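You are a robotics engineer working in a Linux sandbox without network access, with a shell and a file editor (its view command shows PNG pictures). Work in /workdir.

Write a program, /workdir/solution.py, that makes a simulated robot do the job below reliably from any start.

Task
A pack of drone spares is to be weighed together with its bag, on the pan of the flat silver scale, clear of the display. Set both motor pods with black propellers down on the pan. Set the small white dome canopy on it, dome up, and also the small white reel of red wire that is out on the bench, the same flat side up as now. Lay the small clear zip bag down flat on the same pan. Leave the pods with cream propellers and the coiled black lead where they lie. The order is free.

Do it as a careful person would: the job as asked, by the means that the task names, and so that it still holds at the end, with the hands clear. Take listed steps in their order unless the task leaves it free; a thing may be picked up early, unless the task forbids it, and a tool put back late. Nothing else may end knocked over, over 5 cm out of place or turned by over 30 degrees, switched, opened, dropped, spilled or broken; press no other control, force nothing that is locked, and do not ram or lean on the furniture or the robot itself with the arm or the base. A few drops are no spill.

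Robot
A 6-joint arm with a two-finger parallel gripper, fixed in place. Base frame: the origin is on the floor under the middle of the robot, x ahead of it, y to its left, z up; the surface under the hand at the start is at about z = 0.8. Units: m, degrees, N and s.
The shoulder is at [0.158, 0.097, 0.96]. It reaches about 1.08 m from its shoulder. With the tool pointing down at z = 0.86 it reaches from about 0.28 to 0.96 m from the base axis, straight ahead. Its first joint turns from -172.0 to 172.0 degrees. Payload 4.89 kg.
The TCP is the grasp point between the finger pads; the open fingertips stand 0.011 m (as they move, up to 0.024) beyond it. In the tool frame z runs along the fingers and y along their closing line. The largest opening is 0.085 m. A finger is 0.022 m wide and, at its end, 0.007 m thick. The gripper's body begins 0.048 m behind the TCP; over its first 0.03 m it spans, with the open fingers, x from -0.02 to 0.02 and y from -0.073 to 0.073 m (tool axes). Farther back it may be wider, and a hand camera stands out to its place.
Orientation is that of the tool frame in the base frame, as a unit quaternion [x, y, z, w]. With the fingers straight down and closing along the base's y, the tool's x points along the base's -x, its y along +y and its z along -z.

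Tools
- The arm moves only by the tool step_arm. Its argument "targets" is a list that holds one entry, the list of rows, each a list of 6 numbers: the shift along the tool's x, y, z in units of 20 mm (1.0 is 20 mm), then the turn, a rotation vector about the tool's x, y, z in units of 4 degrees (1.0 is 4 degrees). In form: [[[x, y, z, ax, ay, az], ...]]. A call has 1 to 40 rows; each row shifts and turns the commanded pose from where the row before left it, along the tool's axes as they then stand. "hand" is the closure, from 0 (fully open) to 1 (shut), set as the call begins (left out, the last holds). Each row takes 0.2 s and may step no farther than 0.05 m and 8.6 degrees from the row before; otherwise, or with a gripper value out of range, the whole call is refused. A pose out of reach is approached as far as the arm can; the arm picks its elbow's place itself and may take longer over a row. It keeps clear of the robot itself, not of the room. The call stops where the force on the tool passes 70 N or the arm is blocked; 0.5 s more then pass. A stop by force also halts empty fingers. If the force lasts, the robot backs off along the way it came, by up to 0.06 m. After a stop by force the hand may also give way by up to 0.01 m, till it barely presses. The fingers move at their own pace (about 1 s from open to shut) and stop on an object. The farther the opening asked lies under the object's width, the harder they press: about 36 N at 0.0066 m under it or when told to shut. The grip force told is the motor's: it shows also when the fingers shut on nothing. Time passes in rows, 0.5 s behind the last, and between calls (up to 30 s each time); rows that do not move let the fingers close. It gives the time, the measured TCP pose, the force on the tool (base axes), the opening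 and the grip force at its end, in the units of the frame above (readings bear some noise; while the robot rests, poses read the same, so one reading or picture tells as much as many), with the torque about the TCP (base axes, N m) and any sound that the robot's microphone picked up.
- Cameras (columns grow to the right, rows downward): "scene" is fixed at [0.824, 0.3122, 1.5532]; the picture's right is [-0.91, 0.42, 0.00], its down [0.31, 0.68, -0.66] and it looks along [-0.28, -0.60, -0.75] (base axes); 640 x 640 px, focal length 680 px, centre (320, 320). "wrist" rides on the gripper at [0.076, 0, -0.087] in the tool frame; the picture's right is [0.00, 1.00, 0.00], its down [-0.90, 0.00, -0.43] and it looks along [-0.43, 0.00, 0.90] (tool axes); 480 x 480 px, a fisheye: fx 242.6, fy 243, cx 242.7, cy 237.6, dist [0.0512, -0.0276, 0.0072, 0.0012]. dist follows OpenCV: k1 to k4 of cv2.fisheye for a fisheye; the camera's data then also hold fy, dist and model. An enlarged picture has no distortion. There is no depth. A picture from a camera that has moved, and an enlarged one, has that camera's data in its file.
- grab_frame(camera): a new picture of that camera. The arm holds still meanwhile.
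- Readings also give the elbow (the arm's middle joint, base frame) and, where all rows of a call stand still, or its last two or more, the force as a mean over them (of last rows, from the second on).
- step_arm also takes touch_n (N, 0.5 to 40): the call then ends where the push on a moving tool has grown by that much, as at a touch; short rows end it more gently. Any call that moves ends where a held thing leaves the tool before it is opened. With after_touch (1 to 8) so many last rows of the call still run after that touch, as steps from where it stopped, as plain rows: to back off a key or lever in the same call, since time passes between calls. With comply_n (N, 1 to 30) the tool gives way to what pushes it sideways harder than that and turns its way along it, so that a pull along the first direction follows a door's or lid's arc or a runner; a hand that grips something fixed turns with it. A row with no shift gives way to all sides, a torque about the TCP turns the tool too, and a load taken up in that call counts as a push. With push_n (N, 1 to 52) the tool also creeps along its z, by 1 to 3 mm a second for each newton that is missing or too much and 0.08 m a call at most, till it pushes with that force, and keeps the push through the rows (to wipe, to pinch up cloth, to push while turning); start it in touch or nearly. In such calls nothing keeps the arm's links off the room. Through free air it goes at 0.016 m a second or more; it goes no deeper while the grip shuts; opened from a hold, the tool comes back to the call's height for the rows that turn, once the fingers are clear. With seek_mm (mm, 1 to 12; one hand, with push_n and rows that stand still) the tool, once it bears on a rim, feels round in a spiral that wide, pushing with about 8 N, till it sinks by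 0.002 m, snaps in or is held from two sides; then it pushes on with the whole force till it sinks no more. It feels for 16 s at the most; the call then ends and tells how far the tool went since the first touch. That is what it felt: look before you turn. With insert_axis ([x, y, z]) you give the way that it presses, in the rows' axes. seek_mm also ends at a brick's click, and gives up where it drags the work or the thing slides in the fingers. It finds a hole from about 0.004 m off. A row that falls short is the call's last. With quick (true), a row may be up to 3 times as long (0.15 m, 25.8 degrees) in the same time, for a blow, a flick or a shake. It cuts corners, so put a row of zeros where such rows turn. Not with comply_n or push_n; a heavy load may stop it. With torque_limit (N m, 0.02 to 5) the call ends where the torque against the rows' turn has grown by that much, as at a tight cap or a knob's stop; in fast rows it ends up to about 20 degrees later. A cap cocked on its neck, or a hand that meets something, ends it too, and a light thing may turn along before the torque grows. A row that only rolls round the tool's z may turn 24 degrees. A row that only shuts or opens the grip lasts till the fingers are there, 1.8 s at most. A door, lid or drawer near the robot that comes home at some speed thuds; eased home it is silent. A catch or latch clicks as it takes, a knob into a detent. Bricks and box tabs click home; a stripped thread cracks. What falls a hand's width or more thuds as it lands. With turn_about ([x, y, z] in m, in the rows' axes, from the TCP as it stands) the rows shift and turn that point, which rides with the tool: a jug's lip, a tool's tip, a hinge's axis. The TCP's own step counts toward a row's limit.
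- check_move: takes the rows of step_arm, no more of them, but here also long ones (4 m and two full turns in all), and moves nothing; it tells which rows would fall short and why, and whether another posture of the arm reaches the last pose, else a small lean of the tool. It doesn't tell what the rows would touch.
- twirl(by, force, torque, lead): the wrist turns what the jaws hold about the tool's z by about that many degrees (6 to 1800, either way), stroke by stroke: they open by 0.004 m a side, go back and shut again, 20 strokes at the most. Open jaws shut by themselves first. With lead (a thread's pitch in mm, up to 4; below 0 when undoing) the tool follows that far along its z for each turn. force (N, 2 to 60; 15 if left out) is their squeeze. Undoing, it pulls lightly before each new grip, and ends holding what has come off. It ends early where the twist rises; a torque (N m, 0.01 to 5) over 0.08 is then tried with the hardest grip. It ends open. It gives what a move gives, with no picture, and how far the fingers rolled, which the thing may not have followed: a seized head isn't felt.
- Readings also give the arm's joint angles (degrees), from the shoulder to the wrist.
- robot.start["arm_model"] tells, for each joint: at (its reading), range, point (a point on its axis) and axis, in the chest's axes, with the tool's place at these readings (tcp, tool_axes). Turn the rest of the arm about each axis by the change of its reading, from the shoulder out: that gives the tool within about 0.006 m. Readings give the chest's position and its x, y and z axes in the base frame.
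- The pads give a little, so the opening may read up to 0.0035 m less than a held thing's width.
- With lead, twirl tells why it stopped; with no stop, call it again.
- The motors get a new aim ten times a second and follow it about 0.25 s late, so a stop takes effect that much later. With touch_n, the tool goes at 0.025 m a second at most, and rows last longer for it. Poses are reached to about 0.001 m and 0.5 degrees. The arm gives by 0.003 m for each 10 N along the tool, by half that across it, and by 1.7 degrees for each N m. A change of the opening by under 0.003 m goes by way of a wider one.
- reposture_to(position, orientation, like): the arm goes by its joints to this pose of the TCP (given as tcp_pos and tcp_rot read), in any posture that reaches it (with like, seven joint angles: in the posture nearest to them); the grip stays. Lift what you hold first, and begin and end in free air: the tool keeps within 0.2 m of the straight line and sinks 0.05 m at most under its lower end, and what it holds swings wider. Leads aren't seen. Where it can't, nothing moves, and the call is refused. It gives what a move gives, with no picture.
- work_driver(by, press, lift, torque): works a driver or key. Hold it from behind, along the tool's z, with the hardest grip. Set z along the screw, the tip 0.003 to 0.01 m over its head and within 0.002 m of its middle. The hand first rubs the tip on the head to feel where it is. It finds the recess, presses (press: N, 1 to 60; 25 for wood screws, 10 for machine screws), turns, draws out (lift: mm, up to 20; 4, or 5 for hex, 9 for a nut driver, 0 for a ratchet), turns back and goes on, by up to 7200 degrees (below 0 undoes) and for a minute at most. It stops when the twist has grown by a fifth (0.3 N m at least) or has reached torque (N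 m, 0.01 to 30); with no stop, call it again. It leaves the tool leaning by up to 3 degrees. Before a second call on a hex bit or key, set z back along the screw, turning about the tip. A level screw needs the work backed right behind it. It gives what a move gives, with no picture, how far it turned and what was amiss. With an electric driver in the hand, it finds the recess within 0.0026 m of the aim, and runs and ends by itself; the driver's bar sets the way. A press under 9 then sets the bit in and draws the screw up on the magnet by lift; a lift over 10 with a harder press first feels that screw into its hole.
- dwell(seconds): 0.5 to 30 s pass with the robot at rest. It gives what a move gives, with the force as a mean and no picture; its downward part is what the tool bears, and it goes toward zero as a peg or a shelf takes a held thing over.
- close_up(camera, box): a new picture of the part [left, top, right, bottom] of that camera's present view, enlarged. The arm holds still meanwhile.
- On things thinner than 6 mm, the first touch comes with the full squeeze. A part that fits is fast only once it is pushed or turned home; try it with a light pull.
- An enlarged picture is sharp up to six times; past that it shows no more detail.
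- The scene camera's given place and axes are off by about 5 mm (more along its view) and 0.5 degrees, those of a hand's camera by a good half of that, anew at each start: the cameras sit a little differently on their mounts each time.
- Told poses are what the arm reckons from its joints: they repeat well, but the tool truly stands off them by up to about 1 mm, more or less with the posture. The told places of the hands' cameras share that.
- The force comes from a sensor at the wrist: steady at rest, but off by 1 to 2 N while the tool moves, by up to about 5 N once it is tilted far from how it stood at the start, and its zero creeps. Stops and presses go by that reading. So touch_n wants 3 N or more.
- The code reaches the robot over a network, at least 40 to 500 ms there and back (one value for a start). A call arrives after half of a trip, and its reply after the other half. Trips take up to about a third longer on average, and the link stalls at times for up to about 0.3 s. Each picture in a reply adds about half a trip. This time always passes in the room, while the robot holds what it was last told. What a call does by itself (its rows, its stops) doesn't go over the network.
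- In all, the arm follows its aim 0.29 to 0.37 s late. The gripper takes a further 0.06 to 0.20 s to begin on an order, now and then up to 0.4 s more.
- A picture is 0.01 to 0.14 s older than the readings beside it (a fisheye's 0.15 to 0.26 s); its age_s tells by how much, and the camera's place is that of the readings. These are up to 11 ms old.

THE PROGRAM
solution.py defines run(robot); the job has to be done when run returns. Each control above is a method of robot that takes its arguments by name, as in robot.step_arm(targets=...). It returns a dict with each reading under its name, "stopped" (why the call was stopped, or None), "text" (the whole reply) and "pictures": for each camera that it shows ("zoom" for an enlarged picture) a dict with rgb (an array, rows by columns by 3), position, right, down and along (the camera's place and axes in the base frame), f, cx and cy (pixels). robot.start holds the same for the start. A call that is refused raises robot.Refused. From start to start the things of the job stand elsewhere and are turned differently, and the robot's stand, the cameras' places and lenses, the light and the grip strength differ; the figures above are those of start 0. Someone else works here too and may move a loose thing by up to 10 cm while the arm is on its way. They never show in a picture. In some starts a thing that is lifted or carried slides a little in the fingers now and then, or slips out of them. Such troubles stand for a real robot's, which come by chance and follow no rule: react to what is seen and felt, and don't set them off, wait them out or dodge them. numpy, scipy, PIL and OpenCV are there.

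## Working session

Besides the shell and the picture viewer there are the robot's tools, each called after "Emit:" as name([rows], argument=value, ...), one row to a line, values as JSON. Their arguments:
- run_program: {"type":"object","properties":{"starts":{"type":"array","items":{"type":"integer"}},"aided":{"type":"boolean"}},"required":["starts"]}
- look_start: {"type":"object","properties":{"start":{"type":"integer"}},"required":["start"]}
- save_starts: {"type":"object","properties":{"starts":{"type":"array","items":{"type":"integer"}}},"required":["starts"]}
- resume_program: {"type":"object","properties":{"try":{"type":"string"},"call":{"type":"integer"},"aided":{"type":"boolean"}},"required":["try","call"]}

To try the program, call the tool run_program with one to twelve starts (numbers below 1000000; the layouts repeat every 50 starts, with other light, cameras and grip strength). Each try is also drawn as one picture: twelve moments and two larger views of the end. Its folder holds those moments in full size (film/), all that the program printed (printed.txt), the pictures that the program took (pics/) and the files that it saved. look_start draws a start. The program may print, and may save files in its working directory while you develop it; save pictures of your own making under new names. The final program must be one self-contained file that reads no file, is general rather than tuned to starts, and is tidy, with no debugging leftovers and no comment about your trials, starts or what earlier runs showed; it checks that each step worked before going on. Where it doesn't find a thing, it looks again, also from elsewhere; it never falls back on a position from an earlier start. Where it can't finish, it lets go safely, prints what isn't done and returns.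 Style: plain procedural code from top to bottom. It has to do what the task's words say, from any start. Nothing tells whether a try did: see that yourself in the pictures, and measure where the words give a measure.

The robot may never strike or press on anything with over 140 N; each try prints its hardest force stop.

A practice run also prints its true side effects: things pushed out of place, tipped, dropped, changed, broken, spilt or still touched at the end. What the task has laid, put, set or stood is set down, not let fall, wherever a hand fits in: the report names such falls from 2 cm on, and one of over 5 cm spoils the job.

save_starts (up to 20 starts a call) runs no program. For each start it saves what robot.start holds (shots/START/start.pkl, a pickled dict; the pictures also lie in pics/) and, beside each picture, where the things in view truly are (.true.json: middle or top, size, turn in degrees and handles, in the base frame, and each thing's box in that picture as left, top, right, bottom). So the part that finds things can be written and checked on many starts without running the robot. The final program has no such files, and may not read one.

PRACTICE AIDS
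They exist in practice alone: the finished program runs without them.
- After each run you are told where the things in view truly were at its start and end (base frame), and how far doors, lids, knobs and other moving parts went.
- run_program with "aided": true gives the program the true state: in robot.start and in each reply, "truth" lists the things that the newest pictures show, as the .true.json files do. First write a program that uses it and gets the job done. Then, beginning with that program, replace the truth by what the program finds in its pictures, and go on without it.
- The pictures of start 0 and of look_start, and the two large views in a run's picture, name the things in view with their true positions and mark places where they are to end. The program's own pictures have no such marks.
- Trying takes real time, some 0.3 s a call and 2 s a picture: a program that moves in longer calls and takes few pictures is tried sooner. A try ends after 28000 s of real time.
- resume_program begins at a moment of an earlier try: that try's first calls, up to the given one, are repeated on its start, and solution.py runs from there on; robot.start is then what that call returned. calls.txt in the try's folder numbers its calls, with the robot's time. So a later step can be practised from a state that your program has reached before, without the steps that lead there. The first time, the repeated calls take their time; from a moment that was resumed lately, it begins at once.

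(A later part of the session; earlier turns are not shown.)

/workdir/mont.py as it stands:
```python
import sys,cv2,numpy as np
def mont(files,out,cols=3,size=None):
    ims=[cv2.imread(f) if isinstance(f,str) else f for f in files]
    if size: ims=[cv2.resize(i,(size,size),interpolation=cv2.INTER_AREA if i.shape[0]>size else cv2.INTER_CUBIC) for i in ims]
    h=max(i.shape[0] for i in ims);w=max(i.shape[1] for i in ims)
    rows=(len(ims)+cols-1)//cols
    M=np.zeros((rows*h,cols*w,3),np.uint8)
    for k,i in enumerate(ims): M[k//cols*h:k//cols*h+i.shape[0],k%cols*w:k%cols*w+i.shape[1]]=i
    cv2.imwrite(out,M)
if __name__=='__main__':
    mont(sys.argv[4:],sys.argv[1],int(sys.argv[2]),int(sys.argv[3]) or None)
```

Emit:
run_program(starts=[4,12,13,16,18,21,30,33,55,77], aided=true)

```text
start 4: the program ran to its end; ended at 57 s after 44 calls; force stops 0; side effects: none; picture: runs/011_start4/film.png
truly, at the start (base frame, m): black anticlockwise motor pod middle [0.942, -0.076, 0.818], turned 178.0 degrees; bench scale pan top [0.678, -0.25, 0.818], turned -90.0 degrees; black anticlockwise motor pod middle [0.889, -0.034, 0.821], turned 87.0 degrees; drone canopy middle [1.02, -0.04, 0.809], turned 95.0 degrees; wire reel middle [0.681, -0.388, 0.811], turned -163.0 degrees; zip bag middle [0.666, -0.067, 0.804], its own corners [[0.622, -0.033, 0.805], [0.616, -0.091, 0.806], [0.71, -0.1, 0.804], [0.715, -0.042, 0.805]], 100% lying open; bench scale tare button middle [0.574, -0.305, 0.819], slid to -0.0 (shut 0.0, open 0.002); bench scale middle [0.66, -0.25, 0.809], turned -90.0 degrees
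truly, at the end (base frame, m): black anticlockwise motor pod middle [0.942, -0.076, 0.818], turned 178.0 degrees; black anticlockwise motor pod middle [0.889, -0.034, 0.821], turned 87.0 degrees; drone canopy middle [1.02, -0.04, 0.809], turned 95.0 degrees; wire reel middle [0.681, -0.388, 0.811], turned -163.0 degrees; zip bag middle [0.666, -0.067, 0.804], its own corners [[0.622, -0.033, 0.805], [0.616, -0.091, 0.806], [0.71, -0.1, 0.804], [0.715, -0.042, 0.805]], 100% lying open; arm card middle [0.891, 0.031, 0.806], turned 180.0 degrees; arm card middle [0.897, 0.041, 0.804], turned -180.0 degrees; guide cover middle [0.86, 0.04, 0.803], turned to -0.0 degrees (shut 0.0, open 178.0); build guide middle [0.86, 0.04, 0.802], turned -86.0 degrees; parts list middle [0.865, 0.039, 0.8], its own corners [[0.787, 0.087, 0.8], [0.794, -0.02, 0.8], [0.944, -0.01, 0.8], [0.936, 0.098, 0.8]], 100% lying open; propeller middle [0.901, -0.016, 0.806], turned to 1.3 degrees (shut 0.0, open 360.0); arm card middle [0.797, 0.034, 0.804], turned 177.0 degrees; propeller middle [0.943, -0.015, 0.805], turned to 0.0 degrees (shut 0.0, open 360.0); white clockwise motor pod middle [0.954, -0.031, 0.82], turned 2.0 degrees; mixing pot middle [1.0, 0.1, 0.82], turned -90.0 degrees; propeller middle [0.886, -0.077, 0.821], turned to 0.0 degrees (shut 0.0, open 360.0)
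truly, parts that move: bench scale tare button slides from 0 (shut) to 2 (open) mm: -0 at the start, -0 to -0 on the way, -0 at the end; guide cover turns from 0 (shut) to 178 (open) degrees: -0 at the start, -0 to -0 on the way, -0 at the end; propeller turns from 0 (shut) to 360 (open) degrees: 0 at the start, 0 to 0 on the way, 0 at the end; propeller turns from 0 (shut) to 360 (open) degrees: 0 at the start, 0 to 0 on the way, 0 at the end; propeller turns from 0 (shut) to 360 (open) degrees: 1.3 at the start, 1.3 to 1.3 on the way, 1.3 at the end; throttle dial turns from 0 (shut) to 120 (open) degrees: 0 at the start, 0 to 0 on the way, 0 at the end; charger mode slider slides from 0 (shut) to 32 (open) mm: 0 at the start, 0 to 0 on the way, 0 at the end; charger start key slides from 0 (shut) to 2 (open) mm: -0 at the start, -0 to -0 on the way, -0 at the end

start 12: the program ran to its end; ended at 49 s after 44 calls; force stops 0; side effects: none; picture: runs/011_start12/film.png
truly, at the start (base frame, m): black anticlockwise motor pod middle [0.842, -0.126, 0.818], turned 178.0 degrees; bench scale pan top [0.578, -0.3, 0.818], turned -90.0 degrees; black anticlockwise motor pod middle [0.789, -0.084, 0.821], turned 87.0 degrees; drone canopy middle [0.818, -0.189, 0.809], turned -90.0 degrees; wire reel middle [0.517, -0.502, 0.811], turned -1.0 degrees; zip bag middle [0.567, -0.116, 0.804], its own corners [[0.522, -0.083, 0.805], [0.516, -0.141, 0.806], [0.61, -0.15, 0.804], [0.615, -0.092, 0.805]], 100% lying open; bench scale tare button middle [0.474, -0.355, 0.819], slid to -0.0 (shut 0.0, open 0.002); bench scale middle [0.56, -0.3, 0.809], turned -90.0 degrees
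truly, at the end (base frame, m): black anticlockwise motor pod middle [0.842, -0.126, 0.818], turned 178.0 degrees; bench scale pan top [0.578, -0.3, 0.818], turned -90.0 degrees; black anticlockwise motor pod middle [0.789, -0.084, 0.821], turned 87.0 degrees; drone canopy middle [0.818, -0.189, 0.809], turned -90.0 degrees; wire reel middle [0.517, -0.502, 0.811], turned -1.0 degrees; zip bag middle [0.567, -0.116, 0.804], its own corners [[0.522, -0.083, 0.805], [0.516, -0.141, 0.806], [0.61, -0.15, 0.804], [0.615, -0.092, 0.805]], 100% lying open; arm card middle [0.791, -0.019, 0.806], turned 180.0 degrees; arm card middle [0.797, -0.008, 0.804], turned -180.0 degrees; guide cover middle [0.76, -0.009, 0.803], turned to -0.0 degrees (shut 0.0, open 178.0); build guide middle [0.76, -0.009, 0.802], turned -86.0 degrees; parts list middle [0.765, -0.011, 0.8], its own corners [[0.687, 0.038, 0.8], [0.694, -0.07, 0.8], [0.844, -0.059, 0.8], [0.836, 0.048, 0.8]], 100% lying open; propeller middle [0.801, -0.066, 0.806], turned to 1.3 degrees (shut 0.0, open 360.0); arm card middle [0.697, -0.016, 0.804], turned 177.0 degrees; propeller middle [0.843, -0.064, 0.805], turned to 0.0 degrees (shut 0.0, open 360.0); white clockwise motor pod middle [0.854, -0.081, 0.82], turned 2.0 degrees; propeller middle [0.786, -0.127, 0.821], turned to 0.0 degrees (shut 0.0, open 360.0)
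truly, parts that move: bench scale tare button slides from 0 (shut) to 2 (open) mm: -0 at the start, -0 to -0 on the way, -0 at the end; guide cover turns from 0 (shut) to 178 (open) degrees: -0 at the start, -0 to -0 on the way, -0 at the end; propeller turns from 0 (shut) to 360 (open) degrees: 1.3 at the start, 1.3 to 1.3 on the way, 1.3 at the end; propeller turns from 0 (shut) to 360 (open) degrees: 0 at the start, 0 to 0 on the way, 0 at the end; propeller turns from 0 (shut) to 360 (open) degrees: 0 at the start, 0 to 0 on the way, 0 at the end; throttle dial turns from 0 (shut) to 120 (open) degrees: 0 at the start, 0 to 0 on the way, 0 at the end; charger mode slider slides from 0 (shut) to 32 (open) mm: 0 at the start, 0 to 0 on the way, 0 at the end; thrust stand switch turns from 0 (shut) to 24 (open) degrees: 0 at the start, 0 to 0 on the way, 0 at the end

start 13: the program ran to its end; ended at 49 s after 44 calls; force stops 0; side effects: none; picture: runs/011_start13/film.png
truly, at the start (base frame, m): black anticlockwise motor pod middle [0.892, -0.076, 0.818], turned 178.0 degrees; bench scale pan top [0.628, -0.25, 0.818], turned -90.0 degrees; black anticlockwise motor pod middle [0.839, -0.034, 0.821], turned 87.0 degrees; drone canopy middle [0.965, -0.107, 0.809], turned -94.0 degrees; wire reel middle [0.582, -0.546, 0.811], turned -152.0 degrees; zip bag middle [0.616, -0.066, 0.804], its own corners [[0.572, -0.033, 0.805], [0.566, -0.091, 0.806], [0.66, -0.1, 0.804], [0.665, -0.042, 0.805]], 100% lying open; arm card middle [0.747, 0.034, 0.804], turned 177.0 degrees; guide cover middle [0.81, 0.04, 0.803], turned to -0.0 degrees (shut 0.0, open 178.0); charging lead middle [0.757, -0.08, 0.801]; build guide middle [0.81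, 0.04, 0.802], turned -86.0 degrees; USB plug middle [0.768, -0.076, 0.803], turned -124.0 degrees; parts list middle [0.815, 0.039, 0.8], its own corners [[0.737, 0.087, 0.8], [0.744, -0.02, 0.8], [0.894, -0.01, 0.8], [0.886, 0.098, 0.8]], 100% lying open; arm card middle [0.841, 0.031, 0.806], turned 180.0 degrees; arm card middle [0.847, 0.041, 0.804], turned -180.0 degrees; white clockwise motor pod middle [0.828, -0.098, 0.816], turned -63.0 degrees; propeller middle [0.851, -0.016, 0.806], turned to 1.3 degrees (shut 0.0, open 360.0)
truly, at the end (base frame, m): black anticlockwise motor pod middle [0.892, -0.076, 0.818], turned 178.0 degrees; bench scale pan top [0.628, -0.25, 0.818], turned -90.0 degrees; black anticlockwise motor pod middle [0.839, -0.034, 0.821], turned 87.0 degrees; drone canopy middle [0.965, -0.107, 0.809], turned -94.0 degrees; wire reel middle [0.582, -0.546, 0.811], turned -152.0 degrees; zip bag middle [0.616, -0.066, 0.804], its own corners [[0.572, -0.033, 0.805], [0.566, -0.091, 0.806], [0.66, -0.1, 0.804], [0.665, -0.042, 0.805]], 100% lying open; arm card middle [0.841, 0.031, 0.806], turned 180.0 degrees; arm card middle [0.847, 0.041, 0.804], turned -180.0 degrees; guide cover middle [0.81, 0.04, 0.803], turned to -0.0 degrees (shut 0.0, open 178.0); build guide middle [0.81, 0.04, 0.802], turned -86.0 degrees; parts list middle [0.815, 0.039, 0.8], its own corners [[0.737, 0.087, 0.8], [0.744, -0.02, 0.8], [0.894, -0.01, 0.8], [0.886, 0.098, 0.8]], 100% lying open; propeller middle [0.851, -0.016, 0.806], turned to 1.3 degrees (shut 0.0, open 360.0); arm card middle [0.747, 0.034, 0.804], turned 177.0 degrees; propeller middle [0.893, -0.015, 0.805], turned to 0.0 degrees (shut 0.0, open 360.0); white clockwise motor pod middle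 [0.904, -0.031, 0.82], turned 2.0 degrees; mixing pot middle [0.95, 0.1, 0.82], turned -90.0 degrees
truly, parts that move: guide cover turns from 0 (shut) to 178 (open) degrees: -0 at the start, -0 to -0 on the way, -0 at the end; propeller turns from 0 (shut) to 360 (open) degrees: 1.3 at the start, 0 to 1.3 on the way, 1.3 at the end; bench scale tare button slides from 0 (shut) to 2 (open) mm: -0 at the start, -0 to -0 on the way, -0 at the end; propeller turns from 0 (shut) to 360 (open) degrees: 0 at the start, 0 to 0 on the way, 0 at the end; propeller turns from 0 (shut) to 360 (open) degrees: 1.3 at the start, 1.3 to 1.3 on the way, 1.3 at the end; propeller turns from 0 (shut) to 360 (open) degrees: 0 at the start, 0 to 0 on the way, 0 at the end; throttle dial turns from 0 (shut) to 120 (open) degrees: 0 at the start, 0 to 0 on the way, 0 at the end; charger mode slider slides from 0 (shut) to 32 (open) mm: 0 at the start, 0 to 0 on the way, 0 at the end

start 16: the program ran to its end; ended at 58 s after 44 calls; force stops 0; side effects: none; picture: runs/011_start16/film.png
truly, at the start (base frame, m): black anticlockwise motor pod middle [0.942, -0.076, 0.818], turned 178.0 degrees; bench scale pan top [0.678, -0.25, 0.818], turned -90.0 degrees; black anticlockwise motor pod middle [0.889, -0.034, 0.821], turned 87.0 degrees; drone canopy middle [0.918, -0.139, 0.809], turned -90.0 degrees; wire reel middle [0.547, -0.42, 0.811], turned 37.0 degrees; zip bag middle [0.666, -0.067, 0.804], its own corners [[0.622, -0.033, 0.805], [0.616, -0.091, 0.806], [0.71, -0.1, 0.804], [0.715, -0.042, 0.805]], 100% lying open; bench scale tare button middle [0.574, -0.305, 0.819], slid to -0.0 (shut 0.0, open 0.002); bench scale middle [0.66, -0.25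, 0.809], turned -90.0 degrees
truly, at the end (base frame, m): black anticlockwise motor pod middle [0.942, -0.076, 0.818], turned 178.0 degrees; bench scale pan top [0.678, -0.25, 0.818], turned -90.0 degrees; black anticlockwise motor pod middle [0.889, -0.034, 0.821], turned 87.0 degrees; drone canopy middle [0.918, -0.139, 0.809], turned -90.0 degrees; wire reel middle [0.547, -0.42, 0.811], turned 37.0 degrees; zip bag middle [0.666, -0.067, 0.804], its own corners [[0.622, -0.033, 0.805], [0.616, -0.091, 0.806], [0.71, -0.1, 0.804], [0.715, -0.042, 0.805]], 100% lying open; arm card middle [0.891, 0.031, 0.806], turned 180.0 degrees; arm card middle [0.897, 0.041, 0.804], turned -180.0 degrees; guide cover middle [0.86, 0.04, 0.803], turned to -0.0 degrees (shut 0.0, open 178.0); build guide middle [0.86, 0.04, 0.802], turned -86.0 degrees; parts list middle [0.865, 0.039, 0.8], its own corners [[0.787, 0.087, 0.8], [0.794, -0.02, 0.8], [0.944, -0.01, 0.8], [0.936, 0.098, 0.8]], 100% lying open; propeller middle [0.901, -0.016, 0.806], turned to 1.3 degrees (shut 0.0, open 360.0); arm card middle [0.797, 0.034, 0.804], turned 177.0 degrees; propeller middle [0.943, -0.015, 0.805], turned to 0.0 degrees (shut 0.0, open 360.0); white clockwise motor pod middle [0.954, -0.031, 0.82], turned 2.0 degrees; mixing pot middle [1.0, 0.1, 0.82], turned -90.0 degrees
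truly, parts that move: bench scale tare button slides from 0 (shut) to 2 (open) mm: -0 at the start, -0 to -0 on the way, -0 at the end; guide cover turns from 0 (shut) to 178 (open) degrees: -0 at the start, -0 to -0 on the way, -0 at the end; propeller turns from 0 (shut) to 360 (open) degrees: 0 at the start, 0 to 0 on the way, 0 at the end; propeller turns from 0 (shut) to 360 (open) degrees: 0 at the start, 0 to 0 on the way, 0 at the end; propeller turns from 0 (shut) to 360 (open) degrees: 1.3 at the start, 1.3 to 1.3 on the way, 1.3 at the end; throttle dial turns from 0 (shut) to 120 (open) degrees: 0 at the start, 0 to 0 on the way, 0 at the end; thrust stand switch turns from 0 (shut) to 24 (open) degrees: 0 at the start, 0 to 0 on the way, 0 at the end; charger mode slider slides from 0 (shut) to 32 (open) mm: 0 at the start, 0 to 0 on the way, 0 at the end

start 18: the program ran to its end; ended at 47 s after 44 calls; force stops 0; side effects: none; picture: runs/011_start18/film.png
truly, at the start (base frame, m): black anticlockwise motor pod middle [0.842, -0.076, 0.818], turned 178.0 degrees; bench scale pan top [0.578, -0.25, 0.818], turned -90.0 degrees; black anticlockwise motor pod middle [0.789, -0.034, 0.821], turned 87.0 degrees; drone canopy middle [0.918, -0.122, 0.809], turned 86.0 degrees; wire reel middle [0.585, -0.476, 0.811], turned -32.0 degrees; zip bag middle [0.567, -0.066, 0.804], its own corners [[0.522, -0.033, 0.805], [0.516, -0.091, 0.806], [0.61, -0.1, 0.804], [0.615, -0.042, 0.805]], 100% lying open; bench scale tare button middle [0.474, -0.305, 0.819], slid to -0.0 (shut 0.0, open 0.002); bench scale middle [0.56, -0.25, 0.809], turned -90.0 degrees
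truly, at the end (base frame, m): black anticlockwise motor pod middle [0.842, -0.076, 0.818], turned 178.0 degrees; bench scale pan top [0.578, -0.25, 0.818], turned -90.0 degrees; black anticlockwise motor pod middle [0.789, -0.034, 0.821], turned 87.0 degrees; drone canopy middle [0.918, -0.122, 0.809], turned 86.0 degrees; zip bag middle [0.567, -0.066, 0.804], its own corners [[0.522, -0.033, 0.805], [0.516, -0.091, 0.806], [0.61, -0.1, 0.804], [0.615, -0.042, 0.805]], 100% lying open; arm card middle [0.791, 0.031, 0.806], turned 180.0 degrees; arm card middle [0.797, 0.042, 0.804], turned -180.0 degrees; guide cover middle [0.76, 0.041, 0.803], turned to -0.0 degrees (shut 0.0, open 178.0); build guide middle [0.76, 0.041, 0.802], turned -86.0 degrees; parts list middle [0.765, 0.039, 0.8], its own corners [[0.687, 0.088, 0.8], [0.694, -0.02, 0.8], [0.844, -0.009, 0.8], [0.836, 0.098, 0.8]], 100% lying open; propeller middle [0.801, -0.016, 0.806], turned to 1.3 degrees (shut 0.0, open 360.0); arm card middle [0.697, 0.034, 0.804], turned 177.0 degrees; propeller middle [0.843, -0.014, 0.805], turned to 0.0 degrees (shut 0.0, open 360.0); white clockwise motor pod middle [0.854, -0.031, 0.82], turned 2.0 degrees; propeller middle [0.786, -0.077, 0.821], turned to 0.0 degrees (shut 0.0, open 360.0); mixing pot middle [0.9, 0.1, 0.82], turned -90.0 degrees
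truly, parts that move: bench scale tare button slides from 0 (shut) to 2 (open) mm: -0 at the start, -0 to -0 on the way, -0 at the end; guide cover turns from 0 (shut) to 178 (open) degrees: -0 at the start, -0 to -0 on the way, -0 at the end; propeller turns from 0 (shut) to 360 (open) degrees: 0 at the start, 0 to 0 on the way, 0 at the end; propeller turns from 0 (shut) to 360 (open) degrees: 1.3 at the start, 1.3 to 1.3 on the way, 1.3 at the end; propeller turns from 0 (shut) to 360 (open) degrees: 0 at the start, 0 to 0 on the way, 0 at the end; throttle dial turns from 0 (shut) to 120 (open) degrees: 0 at the start, 0 to 0 on the way, 0 at the end; charger mode slider slides from 0 (shut) to 32 (open) mm: 0 at the start, 0 to 0 on the way, 0 at the end; charger start key slides from 0 (shut) to 2 (open) mm: -0 at the start, -0 to -0 on the way, -0 at the end

start 21: the program ran to its end; ended at 43 s after 44 calls; force stops 0; side effects: none; picture: runs/011_start21/film.png
truly, at the start (base frame, m): black anticlockwise motor pod middle [0.892, -0.076, 0.818], turned 178.0 degrees; bench scale pan top [0.628, -0.25, 0.818], turned -90.0 degrees; black anticlockwise motor pod middle [0.839, -0.034, 0.821], turned 87.0 degrees; drone canopy middle [0.868, -0.139, 0.809], turned -90.0 degrees; wire reel middle [0.638, -0.409, 0.811], turned -139.0 degrees; zip bag middle [0.616, -0.066, 0.804], its own corners [[0.572, -0.033, 0.805], [0.566, -0.091, 0.806], [0.66, -0.1, 0.804], [0.665, -0.042, 0.805]], 100% lying open; arm card middle [0.747, 0.034, 0.804], turned 177.0 degrees; hub power key middle [0.773, 0.223, 0.806], slid to -0.0 (shut 0.0, open 0.002); guide cover middle [0.81, 0.04, 0.803], turned to -0.0 degrees (shut 0.0, open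 178.0); build guide middle [0.81, 0.04, 0.802], turned -86.0 degrees; micro plug middle [0.728, -0.094, 0.802], turned -93.0 degrees; flight hub middle [0.8, 0.25, 0.809], turned -90.0 degrees; parts list middle [0.815, 0.039, 0.8], its own corners [[0.737, 0.087, 0.8], [0.744, -0.02, 0.8], [0.894, -0.01, 0.8], [0.886, 0.098, 0.8]], 100% lying open; charging lead middle [0.757, -0.08, 0.801]; USB plug middle [0.768, -0.076, 0.803], turned -124.0 degrees; arm card middle [0.841, 0.031, 0.806], turned 180.0 degrees
truly, at the end (base frame, m): black anticlockwise motor pod middle [0.892, -0.076, 0.818], turned 178.0 degrees; bench scale pan top [0.628, -0.25, 0.818], turned -90.0 degrees; black anticlockwise motor pod middle [0.839, -0.034, 0.821], turned 87.0 degrees; drone canopy middle [0.868, -0.139, 0.809], turned -90.0 degrees; wire reel middle [0.638, -0.409, 0.811], turned -139.0 degrees; zip bag middle [0.616, -0.066, 0.804], its own corners [[0.572, -0.033, 0.805], [0.566, -0.091, 0.806], [0.66, -0.1, 0.804], [0.665, -0.042, 0.805]], 100% lying open; arm card middle [0.841, 0.031, 0.806], turned 180.0 degrees; arm card middle [0.847, 0.041, 0.804], turned -180.0 degrees; guide cover middle [0.81, 0.04, 0.803], turned to -0.0 degrees (shut 0.0, open 178.0); build guide middle [0.81, 0.04, 0.802], turned -86.0 degrees; parts list middle [0.815, 0.039, 0.8], its own corners [[0.737, 0.087, 0.8], [0.744, -0.02, 0.8], [0.894, -0.01, 0.8], [0.886, 0.098, 0.8]], 100% lying open; propeller middle [0.851, -0.016, 0.806], turned to 1.3 degrees (shut 0.0, open 360.0); arm card middle [0.747, 0.034, 0.804], turned 177.0 degrees; propeller middle [0.893, -0.015, 0.805], turned to 0.0 degrees (shut 0.0, open 360.0); white clockwise motor pod middle [0.904, -0.031, 0.82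], turned 2.0 degrees; mixing pot middle [0.95, 0.1, 0.82], turned -90.0 degrees
truly, parts that move: hub power key slides from 0 (shut) to 2 (open) mm: -0 at the start, -0 to -0 on the way, -0 at the end; guide cover turns from 0 (shut) to 178 (open) degrees: -0 at the start, -0 to -0 on the way, -0 at the end; bench scale tare button slides from 0 (shut) to 2 (open) mm: -0 at the start, -0 to -0 on the way, -0 at the end; propeller turns from 0 (shut) to 360 (open) degrees: 0 at the start, 0 to 0 on the way, 0 at the end; propeller turns from 0 (shut) to 360 (open) degrees: 0 at the start, 0 to 0 on the way, 0 at the end; propeller turns from 0 (shut) to 360 (open) degrees: 1.3 at the start, 1.3 to 1.3 on the way, 1.3 at the end; throttle dial turns from 0 (shut) to 120 (open) degrees: 0 at the start, 0 to 0 on the way, 0 at the end; charger mode slider slides from 0 (shut) to 32 (open) mm: 0 at the start, 0 to 0 on the way, 0 at the end

start 30: the program ran to its end; ended at 66 s after 44 calls; force stops 0; side effects: none; picture: runs/011_start30/film.png
truly, at the start (base frame, m): black anticlockwise motor pod middle [0.942, -0.126, 0.818], turned 178.0 degrees; bench scale pan top [0.678, -0.3, 0.818], turned -90.0 degrees; black anticlockwise motor pod middle [0.889, -0.084, 0.821], turned 87.0 degrees; drone canopy middle [0.744, -0.158, 0.809], turned -162.0 degrees; wire reel middle [0.646, -0.633, 0.811], turned 11.0 degrees; zip bag middle [0.666, -0.117, 0.804], its own corners [[0.622, -0.083, 0.805], [0.616, -0.141, 0.806], [0.71, -0.15, 0.804], [0.715, -0.092, 0.805]], 100% lying open; bench scale tare button middle [0.574, -0.355, 0.819], slid to -0.0 (shut 0.0, open 0.002); bench scale middle [0.66, -0.3, 0.809], turned -90.0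 degrees; arm card middle [0.831, -0.275, 0.801], turned -88.0 degrees; charging lead middle [0.807, -0.13, 0.801]; USB plug middle [0.818, -0.126, 0.803], turned -124.0 degrees; white clockwise motor pod middle [0.878, -0.148, 0.816], turned -63.0 degrees
truly, at the end (base frame, m): black anticlockwise motor pod middle [0.942, -0.126, 0.818], turned 178.0 degrees; bench scale pan top [0.678, -0.3, 0.818], turned -90.0 degrees; black anticlockwise motor pod middle [0.889, -0.084, 0.821], turned 87.0 degrees; drone canopy middle [0.744, -0.158, 0.809], turned -162.0 degrees; wire reel middle [0.646, -0.633, 0.811], turned 11.0 degrees; zip bag middle [0.666, -0.117, 0.804], its own corners [[0.622, -0.083, 0.805], [0.616, -0.141, 0.806], [0.71, -0.15, 0.804], [0.715, -0.092, 0.805]], 100% lying open; arm card middle [0.891, -0.019, 0.806], turned 180.0 degrees; arm card middle [0.897, -0.009, 0.804], turned -180.0 degrees; guide cover middle [0.86, -0.01, 0.803], turned to -0.0 degrees (shut 0.0, open 178.0); build guide middle [0.86, -0.01, 0.802], turned -86.0 degrees; parts list middle [0.865, -0.011, 0.8], its own corners [[0.787, 0.037, 0.8], [0.794, -0.07, 0.8], [0.944, -0.06, 0.8], [0.936, 0.048, 0.8]], 100% lying open; propeller middle [0.901, -0.066, 0.806], turned to 1.3 degrees (shut 0.0, open 360.0); arm card middle [0.797, -0.016, 0.804], turned 177.0 degrees; propeller middle [0.943, -0.065, 0.805], turned to 0.0 degrees (shut 0.0, open 360.0); white clockwise motor pod middle [0.954, -0.081, 0.82], turned 2.0 degrees; mixing pot middle [1.0, 0.05, 0.82], turned -90.0 degrees
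truly, parts that move: bench scale tare button slides from 0 (shut) to 2 (open) mm: -0 at the start, -0 to -0 on the way, -0 at the end; guide cover turns from 0 (shut) to 178 (open) degrees: -0 at the start, -0 to -0 on the way, -0 at the end; propeller turns from 0 (shut) to 360 (open) degrees: 1.3 at the start, 0 to 1.3 on the way, 1.3 at the end; propeller turns from 0 (shut) to 360 (open) degrees: 1.3 at the start, 1.3 to 1.3 on the way, 1.3 at the end; propeller turns from 0 (shut) to 360 (open) degrees: 0 at the start, 0 to 0 on the way, 0 at the end; throttle dial turns from 0 (shut) to 120 (open) degrees: 0 at the start, 0 to 0 on the way, 0 at the end; charger mode slider slides from 0 (shut) to 32 (open) mm: 0 at the start, 0 to 0 on the way, 0 at the end; thrust stand switch turns from 0 (shut) to 24 (open) degrees: 0 at the start, 0 to 0 on the way, 0 at the end

start 33: the program ran to its end; ended at 47 s after 44 calls; force stops 0; side effects: none; picture: runs/011_start33/film.png
truly, at the start (base frame, m): black anticlockwise motor pod middle [0.942, -0.076, 0.818], turned 178.0 degrees; bench scale pan top [0.678, -0.25, 0.818], turned -90.0 degrees; black anticlockwise motor pod middle [0.889, -0.034, 0.821], turned 87.0 degrees; drone canopy middle [0.918, -0.139, 0.809], turned -90.0 degrees; wire reel middle [0.625, -0.59, 0.811], turned 137.0 degrees; zip bag middle [0.667, -0.066, 0.804], its own corners [[0.622, -0.033, 0.805], [0.616, -0.091, 0.806], [0.71, -0.1, 0.804], [0.715, -0.042, 0.805]], 100% lying open; bench scale tare button middle [0.574, -0.305, 0.819], slid to -0.0 (shut 0.0, open 0.002); bench scale middle [0.66, -0.25, 0.809], turned -90.0 degrees
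truly, at the end (base frame, m): black anticlockwise motor pod middle [0.942, -0.076, 0.818], turned 178.0 degrees; black anticlockwise motor pod middle [0.889, -0.034, 0.821], turned 87.0 degrees; drone canopy middle [0.918, -0.139, 0.809], turned -90.0 degrees; wire reel middle [0.625, -0.59, 0.811], turned 137.0 degrees; zip bag middle [0.667, -0.066, 0.804], its own corners [[0.622, -0.033, 0.805], [0.616, -0.091, 0.806], [0.71, -0.1, 0.804], [0.715, -0.042, 0.805]], 100% lying open; arm card middle [0.891, 0.031, 0.806], turned 180.0 degrees; arm card middle [0.897, 0.042, 0.804], turned -180.0 degrees; guide cover middle [0.86, 0.041, 0.803], turned to -0.0 degrees (shut 0.0, open 178.0); build guide middle [0.86, 0.041, 0.802], turned -86.0 degrees; parts list middle [0.865, 0.039, 0.8], its own corners [[0.787, 0.088, 0.8], [0.794, -0.02, 0.8], [0.944, -0.009, 0.8], [0.936, 0.098, 0.8]], 100% lying open; propeller middle [0.901, -0.016, 0.806], turned to 1.3 degrees (shut 0.0, open 360.0); arm card middle [0.797, 0.034, 0.804], turned 177.0 degrees; propeller middle [0.943, -0.014, 0.805], turned to 0.0 degrees (shut 0.0, open 360.0); white clockwise motor pod middle [0.954, -0.031, 0.82], turned 2.0 degrees; mixing pot middle [1.0, 0.1, 0.82], turned -90.0 degrees; propeller middle [0.886, -0.077, 0.821], turned to 0.0 degrees (shut 0.0, open 360.0)
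truly, parts that move: bench scale tare button slides from 0 (shut) to 2 (open) mm: -0 at the start, -0 to -0 on the way, -0 at the end; guide cover turns from 0 (shut) to 178 (open) degrees: -0 at the start, -0 to -0 on the way, -0 at the end; propeller turns from 0 (shut) to 360 (open) degrees: 0 at the start, 0 to 0 on the way, 0 at the end; propeller turns from 0 (shut) to 360 (open) degrees: 1.3 at the start, 1.3 to 1.3 on the way, 1.3 at the end; throttle dial turns from 0 (shut) to 120 (open) degrees: 0 at the start, 0 to 0 on the way, 0 at the end; charger mode slider slides from 0 (shut) to 32 (open) mm: 0 at the start, 0 to 0 on the way, 0 at the end; thrust stand switch turns from 0 (shut) to 24 (open) degrees: 0 at the start, 0 to 0 on the way, 0 at the end; charger start key slides from 0 (shut) to 2 (open) mm: -0 at the start, -0 to -0 on the way, -0 at the end

start 55: the program ran to its end; ended at 49 s after 44 calls; force stops 0; side effects: none; picture: runs/011_start55/film.png
truly, at the start (base frame, m): black anticlockwise motor pod middle [0.892, -0.076, 0.818], turned 178.0 degrees; bench scale pan top [0.628, -0.25, 0.818], turned -90.0 degrees; black anticlockwise motor pod middle [0.839, -0.034, 0.821], turned 87.0 degrees; drone canopy middle [0.868, -0.139, 0.809], turned -90.0 degrees; wire reel middle [0.505, -0.507, 0.811], turned 0.0 degrees; zip bag middle [0.616, -0.066, 0.804], its own corners [[0.572, -0.033, 0.805], [0.566, -0.091, 0.806], [0.66, -0.1, 0.804], [0.665, -0.042, 0.805]], 100% lying open; arm card middle [0.747, 0.034, 0.804], turned 177.0 degrees; flight hub middle [0.8, 0.25, 0.809], turned -90.0 degrees; guide cover middle [0.81, 0.04, 0.803], turned to -0.0 degrees (shut 0.0, open 178.0); build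 guide middle [0.81, 0.04, 0.802], turned -86.0 degrees; parts list middle [0.815, 0.039, 0.8], its own corners [[0.737, 0.087, 0.8], [0.744, -0.02, 0.8], [0.894, -0.01, 0.8], [0.886, 0.098, 0.8]], 100% lying open; micro plug middle [0.728, -0.094, 0.802], turned -93.0 degrees; charging lead middle [0.757, -0.08, 0.801]; USB plug middle [0.768, -0.076, 0.803], turned -124.0 degrees; arm card middle [0.841, 0.031, 0.806], turned 180.0 degrees; arm card middle [0.847, 0.041, 0.804], turned -180.0 degrees
truly, at the end (base frame, m): black anticlockwise motor pod middle [0.892, -0.076, 0.818], turned 178.0 degrees; bench scale pan top [0.628, -0.25, 0.818], turned -90.0 degrees; black anticlockwise motor pod middle [0.839, -0.034, 0.821], turned 87.0 degrees; drone canopy middle [0.868, -0.139, 0.809], turned -90.0 degrees; wire reel middle [0.505, -0.507, 0.811], turned 0.0 degrees; zip bag middle [0.616, -0.066, 0.804], its own corners [[0.572, -0.033, 0.805], [0.566, -0.091, 0.806], [0.66, -0.1, 0.804], [0.665, -0.042, 0.805]], 100% lying open; arm card middle [0.841, 0.031, 0.806], turned 180.0 degrees; arm card middle [0.847, 0.041, 0.804], turned -180.0 degrees; guide cover middle [0.81, 0.04, 0.803], turned to -0.0 degrees (shut 0.0, open 178.0); build guide middle [0.81, 0.04, 0.802], turned -86.0 degrees; parts list middle [0.815, 0.039, 0.8], its own corners [[0.737, 0.087, 0.8], [0.744, -0.02, 0.8], [0.894, -0.01, 0.8], [0.886, 0.098, 0.8]], 100% lying open; propeller middle [0.851, -0.016, 0.806], turned to 1.3 degrees (shut 0.0, open 360.0); arm card middle [0.747, 0.034, 0.804], turned 177.0 degrees; propeller middle [0.893, -0.015, 0.805], turned to 0.0 degrees (shut 0.0, open 360.0); white clockwise motor pod middle [0.904, -0.031, 0.82], turned 2.0 degrees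; mixing pot middle [0.95, 0.1, 0.82], turned -90.0 degrees
truly, parts that move: guide cover turns from 0 (shut) to 178 (open) degrees: -0 at the start, -0 to -0 on the way, -0 at the end; bench scale tare button slides from 0 (shut) to 2 (open) mm: -0 at the start, -0 to -0 on the way, -0 at the end; propeller turns from 0 (shut) to 360 (open) degrees: 0 at the start, 0 to 0 on the way, 0 at the end; propeller turns from 0 (shut) to 360 (open) degrees: 0 at the start, 0 to 0 on the way, 0 at the end; propeller turns from 0 (shut) to 360 (open) degrees: 1.3 at the start, 1.3 to 1.3 on the way, 1.3 at the end; throttle dial turns from 0 (shut) to 120 (open) degrees: 0 at the start, 0 to 0 on the way, 0 at the end; charger mode slider slides from 0 (shut) to 32 (open) mm: 0 at the start, 0 to 0 on the way, 0 at the end; charger start key slides from 0 (shut) to 2 (open) mm: -0 at the start, -0 to -0 on the way, -0 at the end

start 77: the program ran to its end; ended at 45 s after 44 calls; force stops 0; side effects: none; picture: runs/011_start77/film.png
truly, at the start (base frame, m): black anticlockwise motor pod middle [0.842, -0.076, 0.818], turned 178.0 degrees; bench scale pan top [0.578, -0.25, 0.818], turned -90.0 degrees; black anticlockwise motor pod middle [0.789, -0.034, 0.821], turned 87.0 degrees; drone canopy middle [0.818, -0.139, 0.809], turned -90.0 degrees; wire reel middle [0.435, -0.421, 0.811], turned 119.0 degrees; zip bag middle [0.567, -0.066, 0.804], its own corners [[0.522, -0.033, 0.805], [0.516, -0.091, 0.806], [0.61, -0.1, 0.804], [0.615, -0.042, 0.805]], 100% lying open; bench scale tare button middle [0.474, -0.305, 0.819], slid to -0.0 (shut 0.0, open 0.002); bench scale middle [0.56, -0.25, 0.809], turned -90.0 degrees
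truly, at the end (base frame, m): black anticlockwise motor pod middle [0.842, -0.076, 0.818], turned 178.0 degrees; black anticlockwise motor pod middle [0.789, -0.034, 0.821], turned 87.0 degrees; drone canopy middle [0.818, -0.139, 0.809], turned -90.0 degrees; zip bag middle [0.567, -0.066, 0.804], its own corners [[0.522, -0.033, 0.805], [0.516, -0.091, 0.806], [0.61, -0.1, 0.804], [0.615, -0.042, 0.805]], 100% lying open; arm card middle [0.791, 0.031, 0.806], turned 180.0 degrees; arm card middle [0.797, 0.042, 0.804], turned -180.0 degrees; guide cover middle [0.76, 0.041, 0.803], turned to -0.0 degrees (shut 0.0, open 178.0); build guide middle [0.76, 0.041, 0.802], turned -86.0 degrees; parts list middle [0.765, 0.039, 0.8], its own corners [[0.687, 0.088, 0.8], [0.694, -0.02, 0.8], [0.844, -0.009, 0.8], [0.836, 0.098, 0.8]], 100% lying open; propeller middle [0.801, -0.016, 0.806], turned to 1.3 degrees (shut 0.0, open 360.0); arm card middle [0.697, 0.034, 0.804], turned 177.0 degrees; propeller middle [0.843, -0.014, 0.805], turned to 0.0 degrees (shut 0.0, open 360.0); white clockwise motor pod middle [0.854, -0.031, 0.82], turned 2.0 degrees; propeller middle [0.786, -0.077, 0.821], turned to 0.0 degrees (shut 0.0, open 360.0); mixing pot middle [0.9, 0.1, 0.82], turned -90.0 degrees; white clockwise motor pod middle [0.778, -0.098, 0.816], turned -63.0 degrees
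truly, parts that move: bench scale tare button slides from 0 (shut) to 2 (open) mm: -0 at the start, -0 to -0 on the way, -0 at the end; guide cover turns from 0 (shut) to 178 (open) degrees: -0 at the start, -0 to -0 on the way, -0 at the end; propeller turns from 0 (shut) to 360 (open) degrees: 0 at the start, 0 to 0 on the way, 0 at the end; propeller turns from 0 (shut) to 360 (open) degrees: 1.3 at the start, 1.3 to 1.3 on the way, 1.3 at the end; propeller turns from 0 (shut) to 360 (open) degrees: 0 at the start, 0 to 0 on the way, 0 at the end; throttle dial turns from 0 (shut) to 120 (open) degrees: 0 at the start, 0 to 0 on the way, 0 at the end; charger mode slider slides from 0 (shut) to 32 (open) mm: 0 at the start, 0 to 0 on the way, 0 at the end; thrust stand switch turns from 0 (shut) to 24 (open) degrees: 0 at the start, 0 to 0 on the way, 0 at the end
```

```bash
cd /workdir; python3 mont.py v/a.png 8 240 runs/011_start13/pics/*zoom.png runs/011_start{12,16,18,21,30,33,55}/pics/$(ls runs/011_start13/pics | grep zoom | sed -n 18p)
```

```text
(no output)
```

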